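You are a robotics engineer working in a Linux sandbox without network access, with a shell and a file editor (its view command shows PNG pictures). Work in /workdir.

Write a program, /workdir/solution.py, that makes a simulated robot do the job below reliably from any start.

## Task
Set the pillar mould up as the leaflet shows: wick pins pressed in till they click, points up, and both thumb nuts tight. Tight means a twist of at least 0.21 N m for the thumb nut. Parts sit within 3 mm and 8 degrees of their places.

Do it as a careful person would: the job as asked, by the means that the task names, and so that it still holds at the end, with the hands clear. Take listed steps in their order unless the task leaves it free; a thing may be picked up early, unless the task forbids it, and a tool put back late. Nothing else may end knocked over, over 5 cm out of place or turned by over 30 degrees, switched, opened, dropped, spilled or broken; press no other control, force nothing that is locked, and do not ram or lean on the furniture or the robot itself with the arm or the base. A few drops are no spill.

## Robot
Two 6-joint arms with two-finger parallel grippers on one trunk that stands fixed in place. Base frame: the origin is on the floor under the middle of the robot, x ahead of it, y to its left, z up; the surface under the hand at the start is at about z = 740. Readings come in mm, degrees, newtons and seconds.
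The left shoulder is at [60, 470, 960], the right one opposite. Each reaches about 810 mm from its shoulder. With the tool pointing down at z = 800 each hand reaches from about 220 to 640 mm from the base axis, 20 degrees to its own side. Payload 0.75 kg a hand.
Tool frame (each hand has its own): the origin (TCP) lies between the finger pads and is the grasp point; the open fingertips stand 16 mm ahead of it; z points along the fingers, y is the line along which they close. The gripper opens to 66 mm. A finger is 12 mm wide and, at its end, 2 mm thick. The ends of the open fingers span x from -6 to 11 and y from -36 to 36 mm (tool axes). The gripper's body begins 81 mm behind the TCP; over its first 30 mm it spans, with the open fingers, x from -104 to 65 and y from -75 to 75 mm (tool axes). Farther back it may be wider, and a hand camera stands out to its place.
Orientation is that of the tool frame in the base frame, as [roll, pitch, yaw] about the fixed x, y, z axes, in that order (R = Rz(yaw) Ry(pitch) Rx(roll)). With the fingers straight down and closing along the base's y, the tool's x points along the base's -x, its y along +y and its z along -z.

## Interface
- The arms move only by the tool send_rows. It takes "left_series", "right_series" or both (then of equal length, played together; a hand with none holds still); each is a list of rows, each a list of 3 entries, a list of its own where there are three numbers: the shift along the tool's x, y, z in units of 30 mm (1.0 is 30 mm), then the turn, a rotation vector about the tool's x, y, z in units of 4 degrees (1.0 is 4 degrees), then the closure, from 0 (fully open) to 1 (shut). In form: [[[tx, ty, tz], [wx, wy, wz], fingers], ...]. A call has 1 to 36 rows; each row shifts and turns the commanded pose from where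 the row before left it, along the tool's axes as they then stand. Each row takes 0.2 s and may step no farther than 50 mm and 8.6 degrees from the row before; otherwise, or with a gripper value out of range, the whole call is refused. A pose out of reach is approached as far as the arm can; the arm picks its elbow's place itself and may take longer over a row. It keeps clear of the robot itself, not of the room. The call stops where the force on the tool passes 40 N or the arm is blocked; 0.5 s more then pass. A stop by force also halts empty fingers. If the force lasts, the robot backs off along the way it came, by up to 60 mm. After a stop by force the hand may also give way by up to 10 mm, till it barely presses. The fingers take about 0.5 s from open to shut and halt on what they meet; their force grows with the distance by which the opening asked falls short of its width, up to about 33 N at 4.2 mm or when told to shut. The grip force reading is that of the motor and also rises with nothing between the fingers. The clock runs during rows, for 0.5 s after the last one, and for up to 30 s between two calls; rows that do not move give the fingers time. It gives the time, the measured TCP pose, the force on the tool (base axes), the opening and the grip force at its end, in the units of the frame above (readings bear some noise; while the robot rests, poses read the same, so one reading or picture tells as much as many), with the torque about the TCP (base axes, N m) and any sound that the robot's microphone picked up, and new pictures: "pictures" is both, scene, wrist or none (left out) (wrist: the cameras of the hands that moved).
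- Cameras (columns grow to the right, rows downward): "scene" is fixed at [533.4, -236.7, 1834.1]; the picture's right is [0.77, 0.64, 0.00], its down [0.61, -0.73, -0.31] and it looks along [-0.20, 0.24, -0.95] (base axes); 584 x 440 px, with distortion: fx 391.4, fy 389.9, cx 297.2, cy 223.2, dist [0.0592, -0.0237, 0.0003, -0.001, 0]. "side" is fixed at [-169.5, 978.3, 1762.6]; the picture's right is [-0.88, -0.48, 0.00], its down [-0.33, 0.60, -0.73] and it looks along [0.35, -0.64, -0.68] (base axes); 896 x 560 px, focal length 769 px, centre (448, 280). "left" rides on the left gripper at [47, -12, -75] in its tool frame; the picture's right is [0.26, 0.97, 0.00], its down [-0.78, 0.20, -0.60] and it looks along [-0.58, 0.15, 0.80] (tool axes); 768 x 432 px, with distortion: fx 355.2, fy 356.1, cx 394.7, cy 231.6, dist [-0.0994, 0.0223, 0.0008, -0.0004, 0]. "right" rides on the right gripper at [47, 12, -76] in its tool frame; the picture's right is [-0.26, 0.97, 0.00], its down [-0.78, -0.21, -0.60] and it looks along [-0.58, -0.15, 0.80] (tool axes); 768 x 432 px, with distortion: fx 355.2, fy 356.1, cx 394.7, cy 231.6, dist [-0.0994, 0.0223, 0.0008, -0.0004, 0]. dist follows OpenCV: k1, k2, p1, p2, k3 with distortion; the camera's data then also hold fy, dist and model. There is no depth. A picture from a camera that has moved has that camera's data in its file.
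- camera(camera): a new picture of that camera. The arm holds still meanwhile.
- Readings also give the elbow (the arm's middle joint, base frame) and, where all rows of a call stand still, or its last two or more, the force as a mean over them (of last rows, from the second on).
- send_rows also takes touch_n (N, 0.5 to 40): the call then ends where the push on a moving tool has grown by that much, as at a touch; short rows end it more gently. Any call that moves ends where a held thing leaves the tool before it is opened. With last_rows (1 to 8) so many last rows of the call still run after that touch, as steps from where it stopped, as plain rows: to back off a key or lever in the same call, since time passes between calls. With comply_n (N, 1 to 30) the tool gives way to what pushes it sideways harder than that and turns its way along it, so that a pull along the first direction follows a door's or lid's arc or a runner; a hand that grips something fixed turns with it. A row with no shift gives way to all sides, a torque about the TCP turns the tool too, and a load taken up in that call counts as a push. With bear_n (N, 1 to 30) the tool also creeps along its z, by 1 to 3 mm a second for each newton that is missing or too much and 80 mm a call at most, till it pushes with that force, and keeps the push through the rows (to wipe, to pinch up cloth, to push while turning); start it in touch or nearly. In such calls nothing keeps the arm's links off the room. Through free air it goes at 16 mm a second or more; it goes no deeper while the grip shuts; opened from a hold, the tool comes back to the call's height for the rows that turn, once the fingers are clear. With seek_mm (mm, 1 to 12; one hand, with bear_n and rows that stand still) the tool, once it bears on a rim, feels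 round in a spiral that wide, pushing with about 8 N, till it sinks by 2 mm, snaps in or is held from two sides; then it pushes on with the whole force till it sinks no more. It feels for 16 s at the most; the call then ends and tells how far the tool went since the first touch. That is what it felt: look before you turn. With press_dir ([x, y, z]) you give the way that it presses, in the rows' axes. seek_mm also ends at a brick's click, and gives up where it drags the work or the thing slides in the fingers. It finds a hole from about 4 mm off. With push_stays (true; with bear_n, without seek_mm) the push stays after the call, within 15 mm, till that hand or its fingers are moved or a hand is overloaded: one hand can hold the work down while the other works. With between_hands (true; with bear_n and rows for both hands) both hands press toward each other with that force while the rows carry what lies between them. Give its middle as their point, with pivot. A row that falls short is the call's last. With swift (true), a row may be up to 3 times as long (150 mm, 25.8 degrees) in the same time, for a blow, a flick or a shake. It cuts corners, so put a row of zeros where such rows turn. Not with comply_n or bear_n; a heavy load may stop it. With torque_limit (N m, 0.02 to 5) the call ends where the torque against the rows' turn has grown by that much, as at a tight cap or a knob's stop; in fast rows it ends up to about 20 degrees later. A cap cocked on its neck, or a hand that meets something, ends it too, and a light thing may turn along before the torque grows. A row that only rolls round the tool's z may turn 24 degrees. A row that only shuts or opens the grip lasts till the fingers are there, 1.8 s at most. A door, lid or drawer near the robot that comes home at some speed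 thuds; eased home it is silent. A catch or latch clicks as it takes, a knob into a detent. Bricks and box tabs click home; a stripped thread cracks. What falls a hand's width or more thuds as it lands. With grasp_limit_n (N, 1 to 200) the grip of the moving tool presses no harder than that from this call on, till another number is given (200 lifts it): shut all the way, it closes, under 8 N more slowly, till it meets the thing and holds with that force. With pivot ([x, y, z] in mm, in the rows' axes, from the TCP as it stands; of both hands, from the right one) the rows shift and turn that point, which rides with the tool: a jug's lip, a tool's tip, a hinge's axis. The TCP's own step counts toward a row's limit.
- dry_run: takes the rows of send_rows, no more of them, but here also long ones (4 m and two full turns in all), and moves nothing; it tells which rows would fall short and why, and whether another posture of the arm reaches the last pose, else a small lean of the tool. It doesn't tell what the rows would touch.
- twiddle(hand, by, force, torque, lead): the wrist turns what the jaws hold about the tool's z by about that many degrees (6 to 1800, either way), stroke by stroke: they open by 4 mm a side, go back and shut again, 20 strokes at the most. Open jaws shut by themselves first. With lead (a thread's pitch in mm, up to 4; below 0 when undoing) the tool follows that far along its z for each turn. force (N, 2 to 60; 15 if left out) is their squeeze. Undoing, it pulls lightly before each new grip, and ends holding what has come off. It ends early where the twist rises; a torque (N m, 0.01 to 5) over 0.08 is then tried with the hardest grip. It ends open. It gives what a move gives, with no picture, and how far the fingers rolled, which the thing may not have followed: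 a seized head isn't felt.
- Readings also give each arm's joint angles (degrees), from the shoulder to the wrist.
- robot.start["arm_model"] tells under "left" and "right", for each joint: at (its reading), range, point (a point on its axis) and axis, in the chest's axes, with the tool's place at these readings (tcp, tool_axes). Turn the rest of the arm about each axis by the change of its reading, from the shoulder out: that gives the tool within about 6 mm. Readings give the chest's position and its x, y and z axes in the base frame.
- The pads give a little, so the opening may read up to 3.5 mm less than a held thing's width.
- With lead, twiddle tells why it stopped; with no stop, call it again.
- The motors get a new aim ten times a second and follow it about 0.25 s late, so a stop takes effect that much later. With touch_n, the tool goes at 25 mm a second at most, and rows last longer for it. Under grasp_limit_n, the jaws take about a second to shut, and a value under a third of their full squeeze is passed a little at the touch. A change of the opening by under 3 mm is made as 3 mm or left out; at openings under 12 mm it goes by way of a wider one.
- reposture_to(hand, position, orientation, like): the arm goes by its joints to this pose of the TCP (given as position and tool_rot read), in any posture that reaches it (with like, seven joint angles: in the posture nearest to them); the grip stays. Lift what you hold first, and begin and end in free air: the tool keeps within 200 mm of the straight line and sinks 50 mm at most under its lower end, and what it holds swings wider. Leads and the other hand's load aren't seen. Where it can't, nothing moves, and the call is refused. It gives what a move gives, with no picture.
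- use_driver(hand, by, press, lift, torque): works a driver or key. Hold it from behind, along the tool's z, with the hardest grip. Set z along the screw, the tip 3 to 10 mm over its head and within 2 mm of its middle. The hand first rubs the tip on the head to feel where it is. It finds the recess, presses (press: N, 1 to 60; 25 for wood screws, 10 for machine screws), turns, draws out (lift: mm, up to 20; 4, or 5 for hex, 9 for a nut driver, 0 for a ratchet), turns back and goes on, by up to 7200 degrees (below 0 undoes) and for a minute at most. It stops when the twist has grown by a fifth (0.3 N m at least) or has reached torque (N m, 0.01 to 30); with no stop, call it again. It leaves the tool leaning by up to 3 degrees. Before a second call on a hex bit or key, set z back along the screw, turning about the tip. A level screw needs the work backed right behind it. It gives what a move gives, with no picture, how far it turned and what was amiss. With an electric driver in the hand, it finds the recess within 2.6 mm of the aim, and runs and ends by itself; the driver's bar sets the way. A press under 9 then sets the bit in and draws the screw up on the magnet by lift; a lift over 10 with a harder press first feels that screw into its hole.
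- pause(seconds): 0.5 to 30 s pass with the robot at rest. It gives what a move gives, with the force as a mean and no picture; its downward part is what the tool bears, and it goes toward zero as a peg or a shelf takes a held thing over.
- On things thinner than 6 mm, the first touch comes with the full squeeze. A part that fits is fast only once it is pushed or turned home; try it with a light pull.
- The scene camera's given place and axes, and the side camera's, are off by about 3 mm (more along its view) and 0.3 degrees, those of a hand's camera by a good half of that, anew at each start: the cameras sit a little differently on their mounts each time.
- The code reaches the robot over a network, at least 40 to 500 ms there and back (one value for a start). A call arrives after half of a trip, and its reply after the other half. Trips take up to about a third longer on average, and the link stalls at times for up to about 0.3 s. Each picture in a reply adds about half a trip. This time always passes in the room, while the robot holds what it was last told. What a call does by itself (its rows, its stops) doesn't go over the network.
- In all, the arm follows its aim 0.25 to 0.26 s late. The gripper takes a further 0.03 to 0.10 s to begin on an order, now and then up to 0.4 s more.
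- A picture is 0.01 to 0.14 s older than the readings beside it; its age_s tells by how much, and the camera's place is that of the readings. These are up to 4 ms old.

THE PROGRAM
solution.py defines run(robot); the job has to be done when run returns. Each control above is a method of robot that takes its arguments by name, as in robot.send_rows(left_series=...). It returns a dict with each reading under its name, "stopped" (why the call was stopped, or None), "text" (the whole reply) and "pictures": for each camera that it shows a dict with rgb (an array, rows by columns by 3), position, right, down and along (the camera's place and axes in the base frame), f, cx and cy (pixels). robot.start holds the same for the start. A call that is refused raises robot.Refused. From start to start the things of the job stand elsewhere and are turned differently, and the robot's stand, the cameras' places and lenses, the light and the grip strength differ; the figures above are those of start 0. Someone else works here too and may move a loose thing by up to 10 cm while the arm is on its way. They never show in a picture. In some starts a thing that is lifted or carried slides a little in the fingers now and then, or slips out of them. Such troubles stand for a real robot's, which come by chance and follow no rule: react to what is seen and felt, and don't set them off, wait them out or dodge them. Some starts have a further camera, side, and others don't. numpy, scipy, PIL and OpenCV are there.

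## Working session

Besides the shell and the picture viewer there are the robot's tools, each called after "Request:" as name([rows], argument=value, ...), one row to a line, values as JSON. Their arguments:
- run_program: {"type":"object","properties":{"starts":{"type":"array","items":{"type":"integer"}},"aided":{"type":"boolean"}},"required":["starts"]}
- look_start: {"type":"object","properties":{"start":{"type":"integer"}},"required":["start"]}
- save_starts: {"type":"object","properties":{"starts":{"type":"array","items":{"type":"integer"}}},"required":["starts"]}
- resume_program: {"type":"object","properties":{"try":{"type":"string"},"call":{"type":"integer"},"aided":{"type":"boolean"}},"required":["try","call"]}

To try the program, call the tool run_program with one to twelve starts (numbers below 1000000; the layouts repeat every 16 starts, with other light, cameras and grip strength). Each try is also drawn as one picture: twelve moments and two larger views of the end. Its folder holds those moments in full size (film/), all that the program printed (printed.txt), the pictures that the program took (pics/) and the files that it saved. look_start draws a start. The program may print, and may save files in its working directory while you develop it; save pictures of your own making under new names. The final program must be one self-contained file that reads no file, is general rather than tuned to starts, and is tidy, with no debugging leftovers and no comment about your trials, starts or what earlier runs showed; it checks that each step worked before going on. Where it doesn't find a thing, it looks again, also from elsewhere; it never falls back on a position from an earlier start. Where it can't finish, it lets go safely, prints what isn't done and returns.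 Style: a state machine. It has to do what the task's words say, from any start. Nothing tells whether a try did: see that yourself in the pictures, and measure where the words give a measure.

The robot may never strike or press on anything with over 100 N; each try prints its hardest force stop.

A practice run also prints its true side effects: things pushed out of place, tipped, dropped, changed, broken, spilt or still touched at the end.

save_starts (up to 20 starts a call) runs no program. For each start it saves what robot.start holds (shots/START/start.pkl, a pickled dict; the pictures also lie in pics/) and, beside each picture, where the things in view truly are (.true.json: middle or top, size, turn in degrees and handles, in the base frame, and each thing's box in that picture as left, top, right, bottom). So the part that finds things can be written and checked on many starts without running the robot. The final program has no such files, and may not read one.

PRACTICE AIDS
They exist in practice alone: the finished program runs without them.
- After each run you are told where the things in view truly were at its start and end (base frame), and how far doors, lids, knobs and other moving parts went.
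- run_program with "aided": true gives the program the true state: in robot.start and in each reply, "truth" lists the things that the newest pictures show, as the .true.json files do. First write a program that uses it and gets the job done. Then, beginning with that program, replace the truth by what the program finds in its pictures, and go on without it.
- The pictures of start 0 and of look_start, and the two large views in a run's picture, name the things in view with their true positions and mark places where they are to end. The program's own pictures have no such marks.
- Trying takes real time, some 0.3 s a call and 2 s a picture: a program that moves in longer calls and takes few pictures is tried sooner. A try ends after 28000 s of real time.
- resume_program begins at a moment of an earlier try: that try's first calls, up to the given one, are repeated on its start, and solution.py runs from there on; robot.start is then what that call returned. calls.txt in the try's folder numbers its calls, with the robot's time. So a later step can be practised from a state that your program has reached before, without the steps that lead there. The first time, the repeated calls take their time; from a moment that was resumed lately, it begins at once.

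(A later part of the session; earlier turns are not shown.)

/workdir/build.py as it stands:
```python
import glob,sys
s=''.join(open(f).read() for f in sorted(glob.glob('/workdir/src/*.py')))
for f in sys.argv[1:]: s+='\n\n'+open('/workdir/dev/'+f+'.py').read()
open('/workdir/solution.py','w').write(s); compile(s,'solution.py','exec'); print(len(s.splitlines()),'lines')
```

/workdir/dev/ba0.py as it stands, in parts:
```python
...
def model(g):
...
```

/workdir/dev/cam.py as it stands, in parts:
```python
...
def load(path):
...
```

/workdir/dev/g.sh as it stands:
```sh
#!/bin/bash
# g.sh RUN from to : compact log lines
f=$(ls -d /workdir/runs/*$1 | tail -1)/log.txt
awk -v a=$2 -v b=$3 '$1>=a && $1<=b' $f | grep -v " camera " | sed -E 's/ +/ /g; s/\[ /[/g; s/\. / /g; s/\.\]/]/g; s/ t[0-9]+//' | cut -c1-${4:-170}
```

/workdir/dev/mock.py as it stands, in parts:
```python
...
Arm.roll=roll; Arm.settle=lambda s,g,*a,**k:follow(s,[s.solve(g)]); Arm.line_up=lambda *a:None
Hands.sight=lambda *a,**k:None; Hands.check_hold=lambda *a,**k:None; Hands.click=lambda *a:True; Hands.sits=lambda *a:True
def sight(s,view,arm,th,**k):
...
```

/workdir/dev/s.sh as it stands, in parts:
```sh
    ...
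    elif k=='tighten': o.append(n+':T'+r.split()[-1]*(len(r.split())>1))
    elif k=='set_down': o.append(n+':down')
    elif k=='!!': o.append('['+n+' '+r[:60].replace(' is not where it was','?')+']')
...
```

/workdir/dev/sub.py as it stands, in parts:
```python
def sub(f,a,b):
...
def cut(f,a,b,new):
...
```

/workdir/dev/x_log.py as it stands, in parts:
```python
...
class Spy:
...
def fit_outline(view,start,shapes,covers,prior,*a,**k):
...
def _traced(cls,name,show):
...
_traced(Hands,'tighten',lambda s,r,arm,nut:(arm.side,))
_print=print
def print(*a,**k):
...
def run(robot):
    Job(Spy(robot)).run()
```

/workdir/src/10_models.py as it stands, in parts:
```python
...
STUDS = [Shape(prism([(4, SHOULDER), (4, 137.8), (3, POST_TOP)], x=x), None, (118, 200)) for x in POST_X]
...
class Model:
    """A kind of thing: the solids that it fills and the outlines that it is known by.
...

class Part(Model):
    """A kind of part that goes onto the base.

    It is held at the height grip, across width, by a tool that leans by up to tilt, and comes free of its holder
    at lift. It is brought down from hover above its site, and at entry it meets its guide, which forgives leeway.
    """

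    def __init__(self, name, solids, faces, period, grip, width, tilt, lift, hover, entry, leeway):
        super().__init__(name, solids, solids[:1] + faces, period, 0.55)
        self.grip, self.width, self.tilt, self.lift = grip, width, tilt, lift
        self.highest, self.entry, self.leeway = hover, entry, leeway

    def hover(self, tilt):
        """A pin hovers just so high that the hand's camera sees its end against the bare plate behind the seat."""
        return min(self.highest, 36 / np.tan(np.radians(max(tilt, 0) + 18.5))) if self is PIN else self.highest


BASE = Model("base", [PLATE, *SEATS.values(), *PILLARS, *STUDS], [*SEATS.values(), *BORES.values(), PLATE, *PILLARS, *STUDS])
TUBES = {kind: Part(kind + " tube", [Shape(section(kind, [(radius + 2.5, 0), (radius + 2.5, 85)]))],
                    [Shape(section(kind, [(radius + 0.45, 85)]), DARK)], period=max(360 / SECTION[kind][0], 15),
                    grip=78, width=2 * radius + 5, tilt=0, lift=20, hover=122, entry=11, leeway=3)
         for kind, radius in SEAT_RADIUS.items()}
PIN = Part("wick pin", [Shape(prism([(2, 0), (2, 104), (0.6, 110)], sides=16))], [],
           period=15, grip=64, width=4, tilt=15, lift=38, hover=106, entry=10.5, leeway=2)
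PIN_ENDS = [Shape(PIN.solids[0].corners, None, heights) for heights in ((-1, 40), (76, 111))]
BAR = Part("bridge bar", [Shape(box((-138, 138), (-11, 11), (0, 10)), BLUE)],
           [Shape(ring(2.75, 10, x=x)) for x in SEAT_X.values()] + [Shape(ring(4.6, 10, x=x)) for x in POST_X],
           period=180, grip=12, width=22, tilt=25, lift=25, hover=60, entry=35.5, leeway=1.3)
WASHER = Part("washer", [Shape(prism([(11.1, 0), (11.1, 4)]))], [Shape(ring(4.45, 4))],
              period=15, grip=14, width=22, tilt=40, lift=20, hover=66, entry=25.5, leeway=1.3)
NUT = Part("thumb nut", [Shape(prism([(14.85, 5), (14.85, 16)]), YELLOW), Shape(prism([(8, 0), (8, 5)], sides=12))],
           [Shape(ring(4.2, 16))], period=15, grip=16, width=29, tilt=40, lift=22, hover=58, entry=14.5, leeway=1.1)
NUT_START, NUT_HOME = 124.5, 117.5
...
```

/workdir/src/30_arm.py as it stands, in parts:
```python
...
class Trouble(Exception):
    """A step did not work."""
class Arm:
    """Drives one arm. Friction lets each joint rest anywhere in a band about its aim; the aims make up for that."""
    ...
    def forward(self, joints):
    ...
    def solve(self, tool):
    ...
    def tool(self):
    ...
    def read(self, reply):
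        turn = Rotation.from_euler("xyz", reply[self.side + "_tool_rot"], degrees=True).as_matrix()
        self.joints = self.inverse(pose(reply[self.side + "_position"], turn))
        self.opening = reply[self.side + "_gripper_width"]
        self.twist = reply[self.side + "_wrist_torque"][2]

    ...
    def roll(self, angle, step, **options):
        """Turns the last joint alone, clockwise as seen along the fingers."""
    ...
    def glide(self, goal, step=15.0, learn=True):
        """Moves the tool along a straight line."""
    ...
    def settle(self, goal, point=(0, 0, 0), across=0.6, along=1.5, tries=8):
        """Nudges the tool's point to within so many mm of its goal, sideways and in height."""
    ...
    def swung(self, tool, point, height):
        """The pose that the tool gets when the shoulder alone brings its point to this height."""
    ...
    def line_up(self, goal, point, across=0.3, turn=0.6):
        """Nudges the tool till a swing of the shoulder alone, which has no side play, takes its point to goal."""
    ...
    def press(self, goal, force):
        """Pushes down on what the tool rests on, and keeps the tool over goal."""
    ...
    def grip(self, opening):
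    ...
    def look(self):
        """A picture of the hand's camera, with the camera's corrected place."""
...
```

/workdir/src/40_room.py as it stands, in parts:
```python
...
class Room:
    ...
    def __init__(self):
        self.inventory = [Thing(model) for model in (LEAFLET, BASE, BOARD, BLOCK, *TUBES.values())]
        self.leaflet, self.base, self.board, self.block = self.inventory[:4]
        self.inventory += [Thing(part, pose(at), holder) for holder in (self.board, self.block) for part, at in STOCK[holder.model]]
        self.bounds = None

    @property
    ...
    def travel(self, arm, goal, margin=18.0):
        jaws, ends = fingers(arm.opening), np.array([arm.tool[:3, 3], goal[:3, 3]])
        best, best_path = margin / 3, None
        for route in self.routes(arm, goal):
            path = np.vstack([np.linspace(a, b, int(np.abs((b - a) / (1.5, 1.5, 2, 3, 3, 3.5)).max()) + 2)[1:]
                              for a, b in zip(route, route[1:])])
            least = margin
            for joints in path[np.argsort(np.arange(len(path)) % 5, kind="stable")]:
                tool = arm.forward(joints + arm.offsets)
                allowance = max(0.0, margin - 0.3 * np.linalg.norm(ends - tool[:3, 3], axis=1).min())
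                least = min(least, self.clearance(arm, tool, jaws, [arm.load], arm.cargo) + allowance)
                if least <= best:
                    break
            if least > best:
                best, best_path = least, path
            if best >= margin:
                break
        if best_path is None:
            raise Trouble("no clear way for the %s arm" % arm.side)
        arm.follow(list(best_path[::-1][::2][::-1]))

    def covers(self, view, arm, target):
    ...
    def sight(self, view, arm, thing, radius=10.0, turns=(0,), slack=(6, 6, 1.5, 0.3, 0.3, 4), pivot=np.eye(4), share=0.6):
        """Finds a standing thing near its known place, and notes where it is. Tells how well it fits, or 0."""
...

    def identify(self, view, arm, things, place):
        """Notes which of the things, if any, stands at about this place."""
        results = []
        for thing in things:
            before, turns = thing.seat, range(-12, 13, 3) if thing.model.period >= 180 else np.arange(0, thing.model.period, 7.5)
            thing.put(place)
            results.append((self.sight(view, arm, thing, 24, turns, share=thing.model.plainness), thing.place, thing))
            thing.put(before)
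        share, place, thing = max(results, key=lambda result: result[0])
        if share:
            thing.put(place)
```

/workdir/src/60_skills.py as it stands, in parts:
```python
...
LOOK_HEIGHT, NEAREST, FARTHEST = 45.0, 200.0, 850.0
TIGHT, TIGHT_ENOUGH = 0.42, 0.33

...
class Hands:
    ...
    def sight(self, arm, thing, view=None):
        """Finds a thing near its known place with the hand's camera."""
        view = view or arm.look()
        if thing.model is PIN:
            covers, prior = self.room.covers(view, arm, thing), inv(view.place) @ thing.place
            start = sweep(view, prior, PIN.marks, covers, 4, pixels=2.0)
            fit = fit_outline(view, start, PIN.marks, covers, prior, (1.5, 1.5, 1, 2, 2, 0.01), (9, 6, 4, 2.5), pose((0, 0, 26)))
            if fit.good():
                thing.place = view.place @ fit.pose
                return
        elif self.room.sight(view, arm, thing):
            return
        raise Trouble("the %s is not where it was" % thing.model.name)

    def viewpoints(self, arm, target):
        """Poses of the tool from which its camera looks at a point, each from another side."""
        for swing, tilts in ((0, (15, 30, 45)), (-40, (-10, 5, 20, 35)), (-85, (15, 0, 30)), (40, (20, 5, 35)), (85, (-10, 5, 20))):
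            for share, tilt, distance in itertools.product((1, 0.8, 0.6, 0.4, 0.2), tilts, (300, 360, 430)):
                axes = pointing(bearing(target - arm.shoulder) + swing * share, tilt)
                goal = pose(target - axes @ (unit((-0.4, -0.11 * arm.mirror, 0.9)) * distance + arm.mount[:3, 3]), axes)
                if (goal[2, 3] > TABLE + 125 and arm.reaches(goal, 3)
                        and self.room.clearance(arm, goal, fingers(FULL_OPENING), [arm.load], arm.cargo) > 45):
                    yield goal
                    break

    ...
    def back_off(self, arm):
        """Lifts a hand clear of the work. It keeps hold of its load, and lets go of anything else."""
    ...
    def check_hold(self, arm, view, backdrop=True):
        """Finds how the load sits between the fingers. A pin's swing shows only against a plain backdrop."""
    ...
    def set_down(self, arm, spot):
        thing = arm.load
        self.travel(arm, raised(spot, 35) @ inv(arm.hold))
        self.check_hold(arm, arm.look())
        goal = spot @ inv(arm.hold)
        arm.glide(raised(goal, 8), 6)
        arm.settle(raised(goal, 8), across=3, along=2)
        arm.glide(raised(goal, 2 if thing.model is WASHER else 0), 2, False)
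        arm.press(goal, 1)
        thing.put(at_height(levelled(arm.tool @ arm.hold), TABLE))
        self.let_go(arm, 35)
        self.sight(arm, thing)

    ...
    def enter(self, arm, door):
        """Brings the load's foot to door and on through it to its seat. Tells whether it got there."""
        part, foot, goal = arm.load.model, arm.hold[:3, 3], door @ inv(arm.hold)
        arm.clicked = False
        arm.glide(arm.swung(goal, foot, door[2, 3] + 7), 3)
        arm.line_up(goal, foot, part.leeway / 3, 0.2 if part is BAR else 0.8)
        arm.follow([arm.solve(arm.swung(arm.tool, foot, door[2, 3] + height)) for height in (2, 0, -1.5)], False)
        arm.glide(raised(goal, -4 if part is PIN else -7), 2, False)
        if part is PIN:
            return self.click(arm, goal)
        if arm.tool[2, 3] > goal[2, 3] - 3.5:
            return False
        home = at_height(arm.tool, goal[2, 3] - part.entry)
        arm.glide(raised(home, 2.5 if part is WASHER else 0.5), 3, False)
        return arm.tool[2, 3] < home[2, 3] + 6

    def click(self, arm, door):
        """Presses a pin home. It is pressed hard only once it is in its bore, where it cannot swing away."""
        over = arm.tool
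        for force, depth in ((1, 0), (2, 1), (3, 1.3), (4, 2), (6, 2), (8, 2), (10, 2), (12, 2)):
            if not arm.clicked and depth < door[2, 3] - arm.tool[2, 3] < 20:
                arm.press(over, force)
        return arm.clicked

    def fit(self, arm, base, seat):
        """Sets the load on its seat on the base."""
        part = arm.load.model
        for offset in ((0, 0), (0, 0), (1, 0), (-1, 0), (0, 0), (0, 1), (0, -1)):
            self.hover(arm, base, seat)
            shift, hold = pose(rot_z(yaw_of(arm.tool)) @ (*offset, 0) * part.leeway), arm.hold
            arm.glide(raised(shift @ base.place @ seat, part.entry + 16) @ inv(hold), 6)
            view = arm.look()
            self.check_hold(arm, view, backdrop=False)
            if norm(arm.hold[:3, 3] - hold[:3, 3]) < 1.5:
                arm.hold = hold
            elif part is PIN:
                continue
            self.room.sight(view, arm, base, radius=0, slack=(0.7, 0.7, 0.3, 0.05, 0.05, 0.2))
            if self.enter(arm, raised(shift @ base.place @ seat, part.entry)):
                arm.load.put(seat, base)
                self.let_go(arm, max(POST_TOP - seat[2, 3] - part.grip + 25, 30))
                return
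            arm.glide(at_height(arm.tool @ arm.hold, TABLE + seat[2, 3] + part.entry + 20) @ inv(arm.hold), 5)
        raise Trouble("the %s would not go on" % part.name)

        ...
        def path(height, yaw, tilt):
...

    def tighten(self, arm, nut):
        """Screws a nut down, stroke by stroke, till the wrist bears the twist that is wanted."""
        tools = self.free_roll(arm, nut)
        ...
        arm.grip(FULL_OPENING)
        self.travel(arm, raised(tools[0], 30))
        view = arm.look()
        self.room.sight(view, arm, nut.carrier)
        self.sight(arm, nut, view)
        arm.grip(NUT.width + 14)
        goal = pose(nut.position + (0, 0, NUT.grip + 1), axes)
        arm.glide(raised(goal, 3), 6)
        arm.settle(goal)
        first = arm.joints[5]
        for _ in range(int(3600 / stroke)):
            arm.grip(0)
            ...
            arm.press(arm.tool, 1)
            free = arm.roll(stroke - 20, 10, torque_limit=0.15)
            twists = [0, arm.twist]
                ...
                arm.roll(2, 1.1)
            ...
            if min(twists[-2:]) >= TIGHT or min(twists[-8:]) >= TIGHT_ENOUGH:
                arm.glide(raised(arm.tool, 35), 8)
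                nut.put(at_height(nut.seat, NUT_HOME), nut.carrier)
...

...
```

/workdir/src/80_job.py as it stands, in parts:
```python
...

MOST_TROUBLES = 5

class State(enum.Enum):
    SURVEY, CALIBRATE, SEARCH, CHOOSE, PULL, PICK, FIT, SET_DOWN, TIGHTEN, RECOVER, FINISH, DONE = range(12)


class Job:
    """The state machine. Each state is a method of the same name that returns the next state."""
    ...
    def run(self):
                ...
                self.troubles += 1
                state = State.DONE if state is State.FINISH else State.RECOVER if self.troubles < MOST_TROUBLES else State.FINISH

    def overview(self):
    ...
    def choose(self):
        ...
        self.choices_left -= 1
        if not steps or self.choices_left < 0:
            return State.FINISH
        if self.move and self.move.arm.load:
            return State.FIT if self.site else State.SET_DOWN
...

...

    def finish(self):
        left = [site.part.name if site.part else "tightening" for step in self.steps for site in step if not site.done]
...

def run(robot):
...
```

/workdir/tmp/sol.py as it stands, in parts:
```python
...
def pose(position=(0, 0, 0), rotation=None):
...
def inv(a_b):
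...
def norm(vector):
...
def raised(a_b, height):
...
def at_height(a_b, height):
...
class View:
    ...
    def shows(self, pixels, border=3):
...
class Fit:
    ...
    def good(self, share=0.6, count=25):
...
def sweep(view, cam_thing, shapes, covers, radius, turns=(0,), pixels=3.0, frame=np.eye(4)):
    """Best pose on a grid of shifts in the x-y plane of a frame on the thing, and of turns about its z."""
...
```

View /workdir/tmp/a.png

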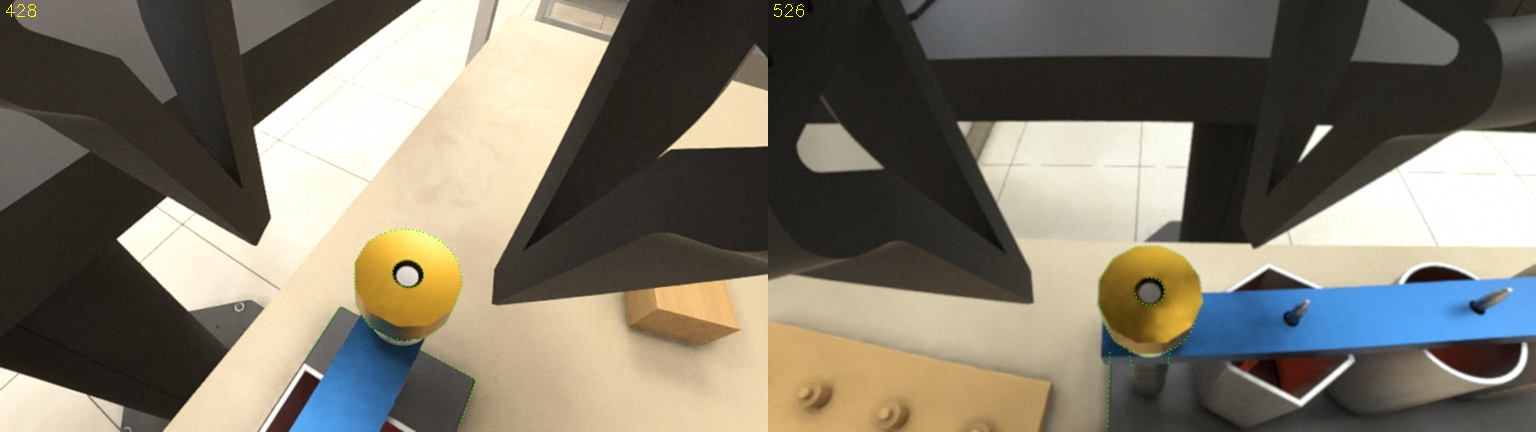

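```bash
cd /workdir/dev && cat > e1.py <<'E'
from sub import sub, cut
f='src/10_models.py'
cut(f,'class Part(Model):','BASE = Model(','''class Part(Model):
    """A kind of part that goes onto the base.

    It is held at the height grip, across width, by a tool that leans by up to tilt, and comes free of its holder
    at lift. At entry above its site it meets its guide, which forgives leeway. Before that it hovers, at least by
    headway higher, and so high that the hand's camera sees past it for the length shade.
    """

    def __init__(self, name, solids, faces, period, grip, width, tilt, lift, entry, leeway, headway=18.0, shade=0.0):
        super().__init__(name, solids, solids[:1] + faces, period, 0.55)
        self.grip, self.width, self.tilt, self.lift = grip, width, tilt, lift
        self.entry, self.leeway, self.headway, self.shade = entry, leeway, headway, shade

    def hover(self, tilt):
        return self.entry + max(self.headway, self.shade / np.tan(np.radians(max(tilt, 0) + 18.5)))


''')
sub(f,'lift=20, hover=122, entry=11, leeway=3)','lift=20, entry=11, leeway=3, headway=111)')
sub(f,'lift=38, hover=106, entry=10.5, leeway=2)','lift=38, entry=10.5, leeway=2, shade=32)')
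sub(f,'lift=25, hover=60, entry=35.5, leeway=1.3)','lift=25, entry=35.5, leeway=1.3, headway=24)')
sub(f,'lift=20, hover=66, entry=25.5, leeway=1.3)','lift=20, entry=25.5, leeway=1.3, shade=15)')
sub(f,'lift=22, hover=58, entry=14.5, leeway=1.1)','lift=22, entry=14.5, leeway=1.1, shade=19)')
f='src/40_room.py'
sub(f,'''        self.bounds = None
''','''        self.bar, self.bounds = next(thing for thing in self.inventory if thing.model is BAR), None
''')
sub(f,'''        arm.follow(list(best_path[::-1][::2][::-1]))
''','''        for _, leg in itertools.groupby(best_path[::-1][::2][::-1], lambda joints: norm(arm.forward(joints)[:3, 3] - ends[1]) < 55):
            arm.follow(list(leg))
''')
sub(f,'''    def identify(''','''    def refine(self, view, arm, thing, marks, slack):
        """Corrects a thing's place by a little, if enough of the marks shows."""
        start = inv(view.place) @ thing.place
        fit = fit_outline(view, start, marks, self.covers(view, arm, thing), start, slack, (5, 2.5, 2.5))
        if fit.good(0.6, 12):
            thing.place = view.place @ fit.pose

    def sight_by_bar(self, view, arm, base):
        """Finds the base by the bar, which hides most of it from nearby, and then by its studs."""
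        seat, share = self.bar.seat, self.sight(view, arm, self.bar)
        base.place, self.bar.seat = self.bar.place @ inv(seat), seat
        self.refine(view, arm, base, STUDS, (0.7, 0.7, 0.2, 0.02, 0.02, 0.1))
        return share

    def sight_pin(self, view, arm, pin):
        """Finds a pin that leans in its hole in the block."""
        covers, prior = self.covers(view, arm, pin), inv(view.place) @ pin.place
        start = sweep(view, prior, PIN.marks, covers, 4, pixels=2.0)
        fit = fit_outline(view, start, PIN.marks, covers, prior, (1.5, 1.5, 1, 2, 2, 0.01), (9, 6, 4, 2.5), pose((0, 0, 26)))
        if fit.good():
            pin.place = view.place @ fit.pose
        return fit.good()

    def identify(''')
f='src/30_arm.py'
sub(f,'''reply[self.side + "_wrist_torque"][2]''','''-turn[:, 2] @ reply[self.side + "_wrist_torque"]''')
f='src/60_skills.py'
cut(f,'''        view = view or arm.look()
        if thing.model is PIN:''','    def viewpoints(','''        room = self.room
        method = room.sight_pin if thing.model is PIN else room.sight_by_bar if thing is room.base is room.bar.carrier else room.sight
        if not method(view or arm.look(), arm, thing):
            raise Trouble("the %s is not where it was" % thing.model.name)

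''')
sub(f,'TIGHT, TIGHT_ENOUGH = 0.42, 0.33','TIGHT, TIGHT_ENOUGH = 0.40, 0.29')
cut(f,'''        arm.glide(arm.swung(goal, foot, door[2, 3] + 7), 3)''','''    def click(''','''        arm.glide(arm.swung(goal, foot, door[2, 3] + 8), 3)
        for heights, tolerance in (((5, 3), part.leeway / 3), ((1, -1.5), part.leeway / 2)):
            arm.line_up(goal, foot, tolerance, tolerance / 2 if part is BAR else 0.8)
            arm.follow([arm.solve(arm.swung(arm.tool, foot, door[2, 3] + height)) for height in heights], False)
        arm.glide(raised(goal, -4 if part is PIN else -8), 2, False)
        if part is PIN:
            return self.click(arm, goal)
        if arm.tool[2, 3] > goal[2, 3] - 3.2:
            return False
        home = at_height(arm.tool, goal[2, 3] - part.entry)
        arm.glide(raised(home, 2.5 if part is WASHER else 0.5), 3, False)
        self.check_hold(arm, arm.look())
        miss = (inv(door) @ arm.tool @ arm.hold)[:3, 3]
        return norm(miss[:2]) < 5 and miss[2] < 6.5 - part.entry

''')
cut(f,'''            arm.glide(raised(shift @ base.place @ seat, part.entry + 16)''','''            if self.enter(''','''            if part.hover(0) > 100:
                arm.glide(raised(shift @ base.place @ seat, part.entry + 16) @ inv(hold), 6)
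                view = arm.look()
                self.check_hold(arm, view, backdrop=False)
                self.room.refine(view, arm, base, BASE.marks, (0.7, 0.7, 0.3, 0.05, 0.05, 0.2))
                if norm(arm.hold[:3, 3] - hold[:3, 3]) < 1.5:
                    arm.hold = hold
                elif part is PIN:
                    continue
''')
cut(f,'''        self.travel(arm, raised(tools[0], 30))''','''        first = arm.joints[5]''','''        self.travel(arm, raised(tools[0], 30))
        view = arm.look()
        self.sight(arm, nut.carrier, view)
        self.sight(arm, nut, view)
        goal = pose(nut.position + (0, 0, NUT.grip + 1), axes)
        arm.settle(raised(goal, 28), across=2.5, along=4)
        arm.grip(NUT.width + 14)
        arm.glide(raised(goal, 3), 6)
        arm.settle(goal)
''')
cut(f,'''            free = arm.roll(stroke - 20''','''                arm.glide(raised(arm.tool, 35), 8)''','''            free = arm.roll(stroke - 20, 10, torque_limit=0.15) and arm.twist < 0.15
            twist = 0 if free else self.wring(arm, stroke - arm.mirror * (arm.joints[5] - first))
            arm.press(arm.tool, 0)
            arm.grip(NUT.width + 14)
            if twist >= TIGHT_ENOUGH:
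''')
sub(f,'''    def tighten(self, arm, nut):''','''    def wring(self, arm, room):
        """Turns on in small steps, by room at most, till the twist is ample or the pads slip. Tells the greatest twist."""
        twists, most = [0, 0], 0
        for _ in range(int(min(room, 50) / 1.5)):
            arm.roll(1.5, 1)
            twists.append(arm.twist)
            most = max(most, np.mean(twists[-3:]))
            if most >= TIGHT or most >= max(TIGHT_ENOUGH, np.mean(twists[-3:]) + 0.05):
                break
        return most

    def tighten(self, arm, nut):''')
sub(f,'arm.settle(raised(goal, 8), across=3, along=2)','arm.settle(raised(goal, 8), across=2, along=2)')
f='src/80_job.py'
sub(f,'MOST_TROUBLES = 5','MOST_TROUBLES = 8')
sub(f,'RECOVER, FINISH, DONE = range(12)','RECOVER, GIVE_UP, FINISH, DONE = range(13)')
sub(f,'''                state = State.DONE if state is State.FINISH else State.RECOVER if self.troubles < MOST_TROUBLES else State.FINISH
''','''                after = {State.GIVE_UP: State.FINISH, State.FINISH: State.DONE}
                state = after.get(state, State.RECOVER if self.troubles < MOST_TROUBLES else State.GIVE_UP)
''')
sub(f,'''        if not steps or self.choices_left < 0:
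            return State.FINISH
''','''        if not steps or self.choices_left < 0:
            return State.GIVE_UP if steps else State.FINISH
''')
sub(f,'''    def finish(self):''','''    def give_up(self):
        """Puts a part that is still in a hand back where it was taken from."""
        for arm in self.hands.arms:
            self.hands.back_off(arm)
            if arm.load:
                self.hands.set_down(arm, arm.load.place)
        return State.FINISH

    def finish(self):''')
sub('dev/x_log.py','_print=print','''_traced(Hands,'wring',lambda s,r,arm,room:('%.2f'%r,))
_FOL=[]; _fol=Arm.follow
def follow(s,path,learn=True):
    a=(s.joints.copy(),s.aim.copy(),s.sag.copy(),s.play.copy()); _fol(s,path,learn); _FOL.append((_N[0],s.side,sys._getframe(1).f_code.co_name,learn,*a,np.array(path[-4:]),s.aim.copy(),s.joints.copy()))
Arm.follow=follow
_print=print''')
sub('dev/x_log.py','    Job(Spy(robot)).run()','''    try: Job(Spy(robot)).run()
    finally: pickle.dump(_FOL,open('follow.pkl','wb'))''')
sub('dev/s.sh',"    elif k=='set_down'","    elif k=='wring': o.append(r)\n    elif k=='set_down'")
sub('dev/mock.py','Hands.sits=lambda *a:True','Room.refine=lambda *a:None')
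E
python3 e1.py && ./m.sh 0 15
```

```text
0 18s pins tubes P-122/-60/30 P-122/-105/180 Rbar0 Rwas0 Rwas15 Rnut0 Rnut15 T T OK [345.   9. 129.]
2 14s P-122/-15/90 P-122/30/30 pins Lsqu0 Lrou0 Lhex5 P122/-15/165 Rbar0 Rwas0 Rwas25 Rnut0 Rnut25 T T OK [376. -31. -94.]
4 4s P122/-45/75 P-122/-120/120 pins Lrou0 Lhex0 
   !!choose: no way to go on was found 
6 25s Lrou10>600,400 P-122/15/120 P-122/0/225 Lpin0 Lpin0 Lpin5 Lsqu0 Lrou0 Lhex15 P122/-30/195 P122/0/240 Rbar0 Rwas0 Rwas0 Rnut0 Rnut0 T T OK [ 425. -212.  -90.]
8 23s Lhex0>500,460 P-122/0/195 pins tubes P122/-75/225 P122/0/45 Rbar0 Rwas0 Rwas30 Rnut0 Rnut30 T T OK [347.   1. -95.]
10 31s P-122/15/135 P122/-75/120 pins Lsqu0 Lrou0 Lhex30>360,380 Lhex0 P122/45/180 P-122/120/135 Rbar0 Rwas0 Rwas15 Rnut0 Rnut15 T T OK [350. -46. -89.]
12 50s Lsqu0>400,380 P122/-120/225 P122/-75/135 P122/0/225 P122/60/210 pins tubes Rbar10>400,40 Lbar0 Rwas10>400,40 Lwas0 Rwas10>400,40 Lwas0 Rnut10>400,40 Lnut0 Rnut10>400,40 Lnut0 T T OK [509. 396. 123.]
14 11s P122/-15/90 P122/0/180 pins Lhex0 Lsqu5 Lrou20>460,100 Lrou0 P-122/0/240 Rbar0 Rwas0 Rwas0 Rnut0 Rnut0 T T OK [ 348. -143.   95.]
1 26s Lsqu0>520,400 P122/90/165 P122/15/120 Lpin5 Lpin10 Lpin10 Lsqu0 Lrou0 Lhex30>540,400 Lhex0 P-122/0/210 P-122/-30/210 Rbar0 Rwas0 Rwas0 Rnut0 Rnut0 T T OK [ 421. -221.   75.]
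3 46s P-122/-45/45 P122/105/105 pins tubes P122/75/75 P-122/30/30 P-122/60/135 P122/105/120 Rbar10 Rwas0 Rwas35 Rnut0 Rnut35 T T OK [363.  28. 101.]
5 22s Lrou0>580,440 P122/-90/45 P122/-90/225 P-122/-60/60 P122/-15/120 pins Lrou0 Lhex0 Lsqu40>600,440 Lsqu0 P-122/-45/195 Rbar15 Rwas0 Rwas45 Rnut0 Rnut45 T T OK [403.  30.  85.]
7 45s Lsqu0>480,120 P122/-60/45 P-122/-75/135 P122/-120/150 P-122/15/15 P122/30/30 P-122/45/45 P122/-45/45 P122/45/15 P-122/15/45 P-122/0/120 pins Lsqu0 Lrou0 Lhex15 P122/15/165 Rbar0 Rwas0 Rwas0 Rnut0 Rnut0 T T OK [ 310. -117.  -74.]
9 9s pins tubes P122/15/210 Rbar0 Rwas0 Rwas30 Rnut0 Rnut30 T T OK [326.  23. -87.]
11 14s P-122/30/195 Lpin0 Lpin5 Lpin10 tubes P122/30/240 P-122/105/180 Rbar0 Rwas0 Rwas0 Rnut0 Rnut0 T T OK [362. -83. -53.]
13 17s P122/-75/90 P-122/-105/195 pins Lrou0 Lhex0 Lsqu15 P-122/60/150 P122/120/75 P122/60/30 P-122/0/195 Rbar0 Rwas0 Rwas0 Rnut0 Rnut0 T T OK [ 361. -163.   84.]
15 8s P-122/-15/30 pins Lsqu0 Lhex5 Lrou20>600,360 Lrou0 P122/-30/240 Rbar0 Rwas0 Rwas0 Rnut0 Rnut0 T T OK [ 302. -107.  -92.]
```

```bash
cd /workdir && python3 build.py x_log && python3 -m pyflakes solution.py 2>/dev/null | head
```

```text
1780 lines
```

Request:
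run_program(starts=[1,5,8,10])

```text
start 1: the program ran to its end; ended at 851 s after 462 calls; force stops 0; side effects: none; picture: runs/025_start1/film.png
truly, at the start (base frame, mm): mould base middle [536.0, 4.0, 809.0], turned 60.0 degrees; square mould tube middle [433.0, 254.0, 782.0], turned -42.0 degrees; round mould tube middle [527.0, 290.0, 782.0], turned 134.0 degrees; hexagonal mould tube middle [370.0, -103.0, 782.0], turned 150.0 degrees; bridge bar middle [579.0, -401.0, 771.0], turned -115.0 degrees; washer middle [536.0, -292.0, 764.0], turned -115.0 degrees; washer middle [514.0, -341.0, 764.0], turned -115.0 degrees; wick pin middle [640.0, 343.0, 803.0], turned -100.0 degrees; wick pin middle [631.0, 294.0, 803.0], turned -100.0 degrees; wick pin middle [622.0, 245.0, 803.0], turned -100.0 degrees; thumb nut middle [491.0, -390.0, 770.0], turned -115.0 degrees; thumb nut middle [468.0, -439.0, 770.0], turned -115.0 degrees; parts board middle [539.0, -382.0, 753.0], turned -115.0 degrees; leaflet middle [794.0, -77.0, 873.0], turned -87.0 degrees
truly, at the end (base frame, mm): mould base middle [431.0, 178.0, 809.0], turned 102.0 degrees; square mould tube middle [446.0, 107.0, 800.0], turned -78.0 degrees; round mould tube middle [529.0, 213.0, 782.0], turned 132.0 degrees; hexagonal mould tube middle [370.0, -103.0, 782.0], turned 150.0 degrees; bridge bar middle [579.0, -401.0, 771.0], turned -115.0 degrees; washer middle [536.0, -292.0, 764.0], turned -115.0 degrees; washer middle [514.0, -341.0, 764.0], turned -115.0 degrees; wick pin middle [446.0, 107.0, 814.0], turned -180.0 degrees; wick pin middle [416.0, 249.0, 813.0], turned -46.0 degrees; wick pin middle [431.0, 178.0, 813.0], turned -158.0 degrees; thumb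 nut middle [491.0, -390.0, 770.0], turned -115.0 degrees; thumb nut middle [468.0, -439.0, 770.0], turned -115.0 degrees; parts board middle [539.0, -382.0, 753.0], turned -115.0 degrees
pick: the round tube is not where it was
search: the round tube was not found
search: the round tube was not found
search: the round tube was not found
search: the round tube was not found
search: the round tube was not found
search: the round tube was not found
search: the round tube was not found
Not done: round tube, hexagonal tube, bridge bar, washer, washer, thumb nut, thumb nut, tightening, tightening

start 5: the program ran to its end; ended at 1362 s after 778 calls; force stops 0; side effects: none; picture: runs/025_start5/film.png
truly, at the start (base frame, mm): mould base middle [504.0, -36.0, 809.0], turned -178.0 degrees; square mould tube middle [687.0, 214.0, 782.0], turned 17.0 degrees; round mould tube middle [382.0, 150.0, 782.0], turned -36.0 degrees; hexagonal mould tube middle [458.0, 430.0, 782.0], turned 111.0 degrees; bridge bar middle [528.0, -245.0, 771.0], turned -71.0 degrees; washer middle [421.0, -197.0, 764.0], turned -71.0 degrees; washer middle [439.0, -248.0, 764.0], turned -71.0 degrees; wick pin middle [536.0, 317.0, 803.0], turned -85.0 degrees; wick pin middle [540.0, 268.0, 803.0], turned -85.0 degrees; wick pin middle [545.0, 218.0, 803.0], turned -85.0 degrees; thumb nut middle [457.0, -299.0, 770.0], turned -71.0 degrees; thumb nut middle [475.0, -350.0, 770.0], turned -71.0 degrees; pin block middle [542.0, 268.0, 757.0], turned -85.0 degrees; parts board middle [486.0, -260.0, 753.0], turned -71.0 degrees
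truly, at the end (base frame, mm): mould base middle [388.0, 2.0, 809.0], turned 86.0 degrees; square mould tube middle [383.0, -69.0, 800.0], turned -4.0 degrees; round mould tube middle [388.0, 2.0, 800.0], turned -61.0 degrees; hexagonal mould tube middle [393.0, 74.0, 800.0], turned 26.0 degrees; bridge bar middle [388.0, 2.0, 848.0], turned -94.0 degrees; washer middle [397.0, 124.0, 855.0], turned -64.0 degrees; washer middle [380.0, -120.0, 855.0], turned -94.0 degrees; wick pin middle [393.0, 74.0, 813.0], turned 15.0 degrees; wick pin middle [388.0, 3.0, 813.0], turned -87.0 degrees; wick pin middle [383.0, -69.0, 813.0], turned -115.0 degrees; thumb nut middle [380.0, -119.0, 865.0], turned -115.0 degrees; thumb nut middle [396.0, 124.0, 865.0], turned 9.0 degrees
The mould is set up.

start 8: the program ran to its end; ended at 1097 s after 632 calls; force stops 0; side effects: none; picture: runs/025_start8/film.png
truly, at the start (base frame, mm): mould base middle [532.0, 41.0, 809.0], turned -55.0 degrees; square mould tube middle [361.0, 484.0, 782.0], turned 159.0 degrees; round mould tube middle [408.0, 392.0, 782.0], turned -71.0 degrees; hexagonal mould tube middle [417.0, 274.0, 782.0], turned 11.0 degrees; bridge bar middle [504.0, -257.0, 771.0], turned -98.0 degrees; washer middle [431.0, -166.0, 764.0], turned -98.0 degrees; washer middle [423.0, -219.0, 764.0], turned -98.0 degrees; wick pin middle [571.0, 342.0, 803.0], turned -95.0 degrees; wick pin middle [566.0, 292.0, 803.0], turned -95.0 degrees; wick pin middle [561.0, 242.0, 803.0], turned -95.0 degrees; thumb nut middle [416.0, -273.0, 770.0], turned -98.0 degrees; thumb nut middle [409.0, -326.0, 770.0], turned -98.0 degrees; pin block middle [567.0, 293.0, 757.0], turned -96.0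 degrees; parts board middle [459.0, -251.0, 753.0], turned -98.0 degrees
truly, at the end (base frame, mm): mould base middle [347.0, 1.0, 809.0], turned -91.0 degrees; square mould tube middle [348.0, 74.0, 800.0], turned 89.0 degrees; round mould tube middle [347.0, 1.0, 800.0], turned -132.0 degrees; hexagonal mould tube middle [346.0, -70.0, 800.0], turned -31.0 degrees; bridge bar middle [347.0, 1.0, 848.0], turned -91.0 degrees; washer middle [346.0, -120.0, 855.0], turned -121.0 degrees; washer middle [349.0, 123.0, 855.0], turned -90.0 degrees; wick pin middle [346.0, -71.0, 813.0], turned -164.0 degrees; wick pin middle [347.0, 1.0, 813.0], turned -118.0 degrees; wick pin middle [347.0, 73.0, 813.0], turned 73.0 degrees; thumb nut middle [345.0, -121.0, 865.0], turned -126.0 degrees; thumb nut middle [348.0, 123.0, 865.0], turned -109.0 degrees; parts board middle [459.0, -251.0, 753.0], turned -98.0 degrees
pick: the hexagonal tube is not where it was
tighten: the base is not where it was
tighten: the base is not where it was
The mould is set up.

start 10: the program ran to its end; ended at 1629 s after 978 calls; force stops 0; side effects: none; picture: runs/025_start10/film.png
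truly, at the start (base frame, mm): mould base middle [510.0, 24.0, 809.0], turned -111.0 degrees; square mould tube middle [621.0, 367.0, 782.0], turned 70.0 degrees; round mould tube middle [342.0, 195.0, 782.0], turned -104.0 degrees; hexagonal mould tube middle [371.0, -118.0, 782.0], turned 14.0 degrees; bridge bar middle [520.0, -312.0, 771.0], turned -87.0 degrees; washer middle [431.0, -235.0, 764.0], turned -87.0 degrees; washer middle [433.0, -289.0, 764.0], turned -87.0 degrees; wick pin middle [491.0, 371.0, 803.0], turned -124.0 degrees; wick pin middle [463.0, 329.0, 803.0], turned -124.0 degrees; wick pin middle [435.0, 288.0, 803.0], turned -124.0 degrees; thumb nut middle [436.0, -343.0, 770.0], turned -87.0 degrees; thumb nut middle [438.0, -397.0, 770.0], turned -87.0 degrees; parts board middle [475.0, -314.0, 753.0], turned -87.0 degrees; pin block middle [465.0, 329.0, 757.0], turned -124.0 degrees
truly, at the end (base frame, mm): mould base middle [400.0, -20.0, 809.0], turned -104.0 degrees; square mould tube middle [419.0, 51.0, 800.0], turned 166.0 degrees; round mould tube middle [400.0, -19.0, 800.0], turned -132.0 degrees; hexagonal mould tube middle [383.0, -89.0, 800.0], turned -164.0 degrees; bridge bar middle [401.0, -20.0, 848.0], turned -104.0 degrees; washer middle [370.0, -137.0, 855.0], turned -74.0 degrees; washer middle [432.0, 99.0, 855.0], turned -89.0 degrees; wick pin middle [383.0, -89.0, 813.0], turned 135.0 degrees; wick pin middle [400.0, -20.0, 813.0], turned -111.0 degrees; wick pin middle [418.0, 50.0, 813.0], turned -75.0 degrees; thumb nut middle [370.0, -138.0, 865.0], turned -114.0 degrees; thumb nut middle [431.0, 99.0, 865.0], turned -17.0 degrees; pin block middle [465.0, 329.0, 757.0], turned -125.0 degrees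; parts board middle [475.0, -314.0, 753.0], turned -87.0 degrees
fit: the thumb nut would not go on
The mould is set up.
```

```bash
cd /workdir; dev/s.sh 025; grep -h "## enter" runs/025*/log.txt | grep False | cut -c1-100
```

```text
025_start1: 98:P 119:P 150:pin+5 183:pin+9 210:pin-12 223:pin-14 239:pin-10 254:pin-13 263:pin-14 277:pin-12 304:pin+8 331:squ+ [338 pick: the round tube?] [381 search: the round tube was not found] [400 search: the round tube was not found] [409 search: the round tube was not found] [422 search: the round tube was not found] [435 search: the round tube was not found] [444 search: the round tube was not found] [457 search: the round tube was not found] [460 Not done: round tube, hexagonal tube, bridge bar, washer, wa]
025_start10: 81:P 101:P 123:P 151:pin+ 181:pin+ 212:pin+ 241:squ+ 271:rou+ 317:hex+ 342:P 359:P 389:bar+ 420:was- 442:was+15 466:was-30 476:was-31 490:was-32 506:was-33 526:was-33 549:was+31 575:nut- 586:nut- 606:nut- 633:nut-7 647:nut-9 657:nut-9 675:nut-9 [676 fit: the thumb nut would not go on] 692:nut-10 711:nut-10 729:nut-10 744:nut-11 761:nut-12 780:nut-13 809:nut+13 838:nut+30 0.39 910:T 0.40 976:T [976 The mould is set up.]
025_start5: 100:P 120:P 138:P 163:pin- 178:pin+ 211:pin+ 248:pin+ 274:rou+ 301:hex+ 352:squ+ 378:P 395:P 427:bar+5 458:was+ 484:was-36 508:was-36 519:was-36 530:was-37 546:was-37 565:was+36 594:nut+ 628:nut-37 644:nut+38 0.42 711:T 0.41 776:T [776 The mould is set up.]
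025_start8: [57 pick: the hexagonal tube?] 95:P 116:P 144:pin+ 180:pin+ 215:pin+ 241:squ+ 270:rou+ 298:hex+ 319:P 340:P 365:bar+ 390:was+ 416:was+25 443:nut+ 473:nut+26 0.42 538:T [545 tighten: the base?] [561 tighten: the base?] 0.44 630:T [630 The mould is set up.]
210 ## enter wick pin False tilt 12 [0.03 2.68 1.13]
223 ## enter wick pin False tilt 14 [-0.63  1.68  1.43]
239 ## enter wick pin False tilt 10 [0.07 1.38 0.2 ]
254 ## enter wick pin False tilt 13 [0.24 3.14 1.19]
263 ## enter wick pin False tilt 14 [0.71 2.16 0.9 ]
277 ## enter wick pin False tilt 12 [-0.26  2.95  1.23]
420 ## enter washer False tilt 1 [-3.06 -0.08  1.13]
466 ## enter washer False tilt 30 [0.08 0.86 0.48]
476 ## enter washer False tilt 31 [-2.98  1.41  0.59]
490 ## enter washer False tilt 32 [ -1.52   0.65 -18.73]
506 ## enter washer False tilt 33 [-4.83 -0.39  0.74]
526 ## enter washer False tilt 33 [-4.08  0.68  0.69]
575 ## enter thumb nut False tilt 0 [-4.37 -0.57 -1.42]
586 ## enter thumb nut False tilt 1 [-2.59 -0.75 -5.4 ]
606 ## enter thumb nut False tilt 1 [ 1.02 -0.39 -0.97]
633 ## enter thumb nut False tilt 7 [-1.35  0.57  1.71]
647 ## enter thumb nut False tilt 9 [-0.65 -0.01  2.01]
657 ## enter thumb nut False tilt 9 [-0.65  0.01  1.95]
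675 ## enter thumb nut False tilt 9 [-0.68  0.31  1.55]
692 ## enter thumb nut False tilt 10 [-1.62  0.12  1.08]
711 ## enter thumb nut False tilt 10 [-2.04  0.27  1.54]
729 ## enter thumb nut False tilt 10 [-1.38  0.31  1.39]
744 ## enter thumb nut False tilt 11 [-0.4   0.24  1.42]
761 ## enter thumb nut False tilt 12 [-1.28  0.08  1.03]
780 ## enter thumb nut False tilt 13 [-0.74  0.37  1.94]
163 ## enter wick pin False tilt 0 [-2.25 -1.75  0.9 ]
484 ## enter washer False tilt 36 [-0.49 -0.04  0.77]
508 ## enter washer False tilt 36 [-2.01  0.69  0.78]
519 ## enter washer False tilt 36 [ -1.25  -0.25 -17.26]
530 ## enter washer False tilt 37 [-3.35  0.94  1.18]
546 ## enter washer False tilt 37 [-3.94  0.7   1.09]
628 ## enter thumb nut False tilt 37 [-3.67  1.64  0.7 ]
```

View /workdir/runs/025_start1/film.png

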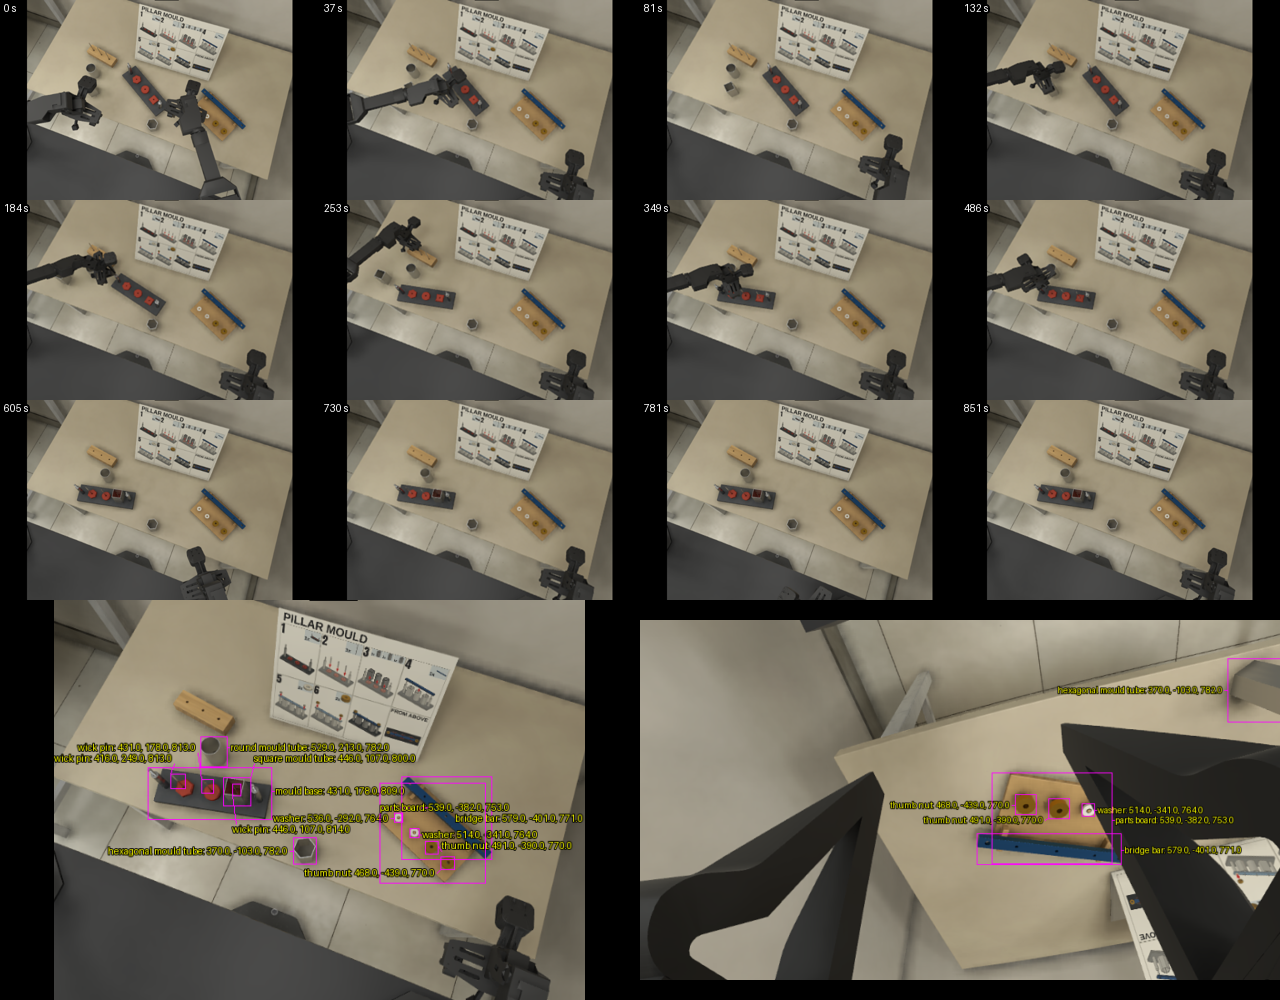

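```bash
cd /workdir && dev/g.sh 025_start1 336 381 130 | grep -v "park" | cut -c1-110 | head -60; ls runs/025_start1 | grep -E "fit_03[4-8]"
```

```text
336 travel<travel<pick l [520.7 250.3 911.4] F [20 -10 1] T -0.06 w 66.0 0 
337 travel<travel<pick l [525.1 290.5 865.7] F [4 -2 6] T -0.05 w 66.0 0 
338 fit round tube 0.08 21 d [-0.1 0.4 0 -0 0 -0.1]
338 ## !! pick: the round tube is not where it was
339 press<back_off<recover l [524.1 291.1 866.2] F [-13 5 -4] T 0.05 w 66.0 0 
340 grip<back_off<recover l [524.4 291 866.6] F [-11 4 -4] T 0.02 w 66.0 0 
341 glide<back_off<recover l [526.1 290.6 923.5] F [-2 1 -9] T 0.03 w 66.0 0 
342 travel<travel<inspect l [420.8 308.5 988.8] F [14 -5 2] T -0.03 w 66.0 0 
343 travel<travel<inspect l [364.8 320.4 989.8] F [12 -5 3] T 0.04 w 66.0 0 
344 fit round tube 0.27 34 d [0.3 -1.7 0.1 -0 0 0 ]
345 travel<travel<inspect l [429.8 311.3 988.1] F [-14 6 -5] T 0.05 w 66.0 0 
346 travel<travel<inspect l [487.6 311.3 976 ] F [-18 7 -5] T -0.01 w 66.0 0 
347 fit round tube 0.14 20 d [0.3 -0.6 0 0 0 0 ]
355 travel<travel<search r [567 -548.3 976.3] F [-15 3 -2] T 0.03 w 66.0 0 
356 travel<travel<search r [588.3 -620.4 950.4] F [-16 5 -2] T 0.0 w 66.0 0 
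357 fit round tube 0.13 19 d [2.2 0.2 0.1 -0 0 0.1]
357 fit hexagonal tube 0.19 28 d [1.8 1 0.1 -0 0 -0.2]
358 travel<travel<search r [253.8 -545.9 986.4] F [9 -2 4] T 0.03 w 66.0 0 
359 travel<travel<search r [207.7 -530.8 952 ] F [8 -4 5] T 0.01 w 66.0 0 
360 fit round tube 0.14 22 d [-3.4 2.2 -0.1 -0 0 -0 ]
360 fit hexagonal tube 0.15 24 d [-0.8 1.7 -0 -0 0 -0.2]
363 travel<travel<search l [561.5 517.3 1078.2] F [-19 -3 -9] T -0.07 w 66.0 0 
364 travel<travel<search l [614.8 541.1 1053.7] F [-16 -3 -5] T -0.04 w 66.0 0 
365 fit round tube 0.05 5 d [0.5 2.7 0.1 -0 -0 0.1]
365 fit hexagonal tube 0.05 5 d [-0.1 0.4 -0 0 -0 0.5]
368 travel<travel<search r [235.1 -393.4 990.6] F [9 2 5] T 0.05 w 66.0 0 
369 travel<travel<search r [214.7 -358.1 952.1] F [7 6 4] T -0.04 w 66.0 0 
370 fit round tube 0.06 9 d [2.3 0.2 0.1 0 0 -0.1]
370 fit hexagonal tube 0.07 10 d [-0.6 -3.6 -0.1 0 -0 -2 ]
371 travel<travel<search r [214.4 -358.2 951.8] F [7 5 4] T 0.0 w 66.0 0 
372 travel<travel<search r [224.6 -404.9 980.7] F [-7 -1 -6] T 0.0 w 66.0 0 
373 fit round tube 0.23 33 d [-0.8 -0.2 0 -0 0 0.1]
373 fit hexagonal tube 0.22 33 d [1.5 2 -0 -0 -0 -0.7]
376 travel<travel<search l [511.9 497.9 979.8] F [-14 -2 -3] T 0.01 w 66.0 0 
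377 travel<travel<search l [567.2 519.7 953.4] F [-16 -2 -1] T 0.0 w 66.0 0 
378 fit round tube 0.02 3 d [0.5 -1.2 -0 -0 -0 -0 ]
378 fit hexagonal tube 0.03 4 d [-0.2 0.8 0 0 0 -0 ]
379 travel<travel<search l [319.2 307 980.2] F [10 -4 1] T 0.01 w 66.0 0 
380 travel<travel<search l [241.4 301.7 952.6] F [7 -8 2] T -0.02 w 66.0 0 
381 fit round tube 0.20 27 d [-1.4 -0.6 -0.4 0 0 -0.3]
381 fit hexagonal tube 0.15 21 d [-0.6 1.4 -0.3 0 -0 0 ]
381 ## !! search: the round tube was not found
fit_0344.jpg
fit_0347.jpg
fit_0357.jpg
fit_0360.jpg
fit_0365.jpg
fit_0370.jpg
fit_0373.jpg
fit_0378.jpg
fit_0381.jpg
```

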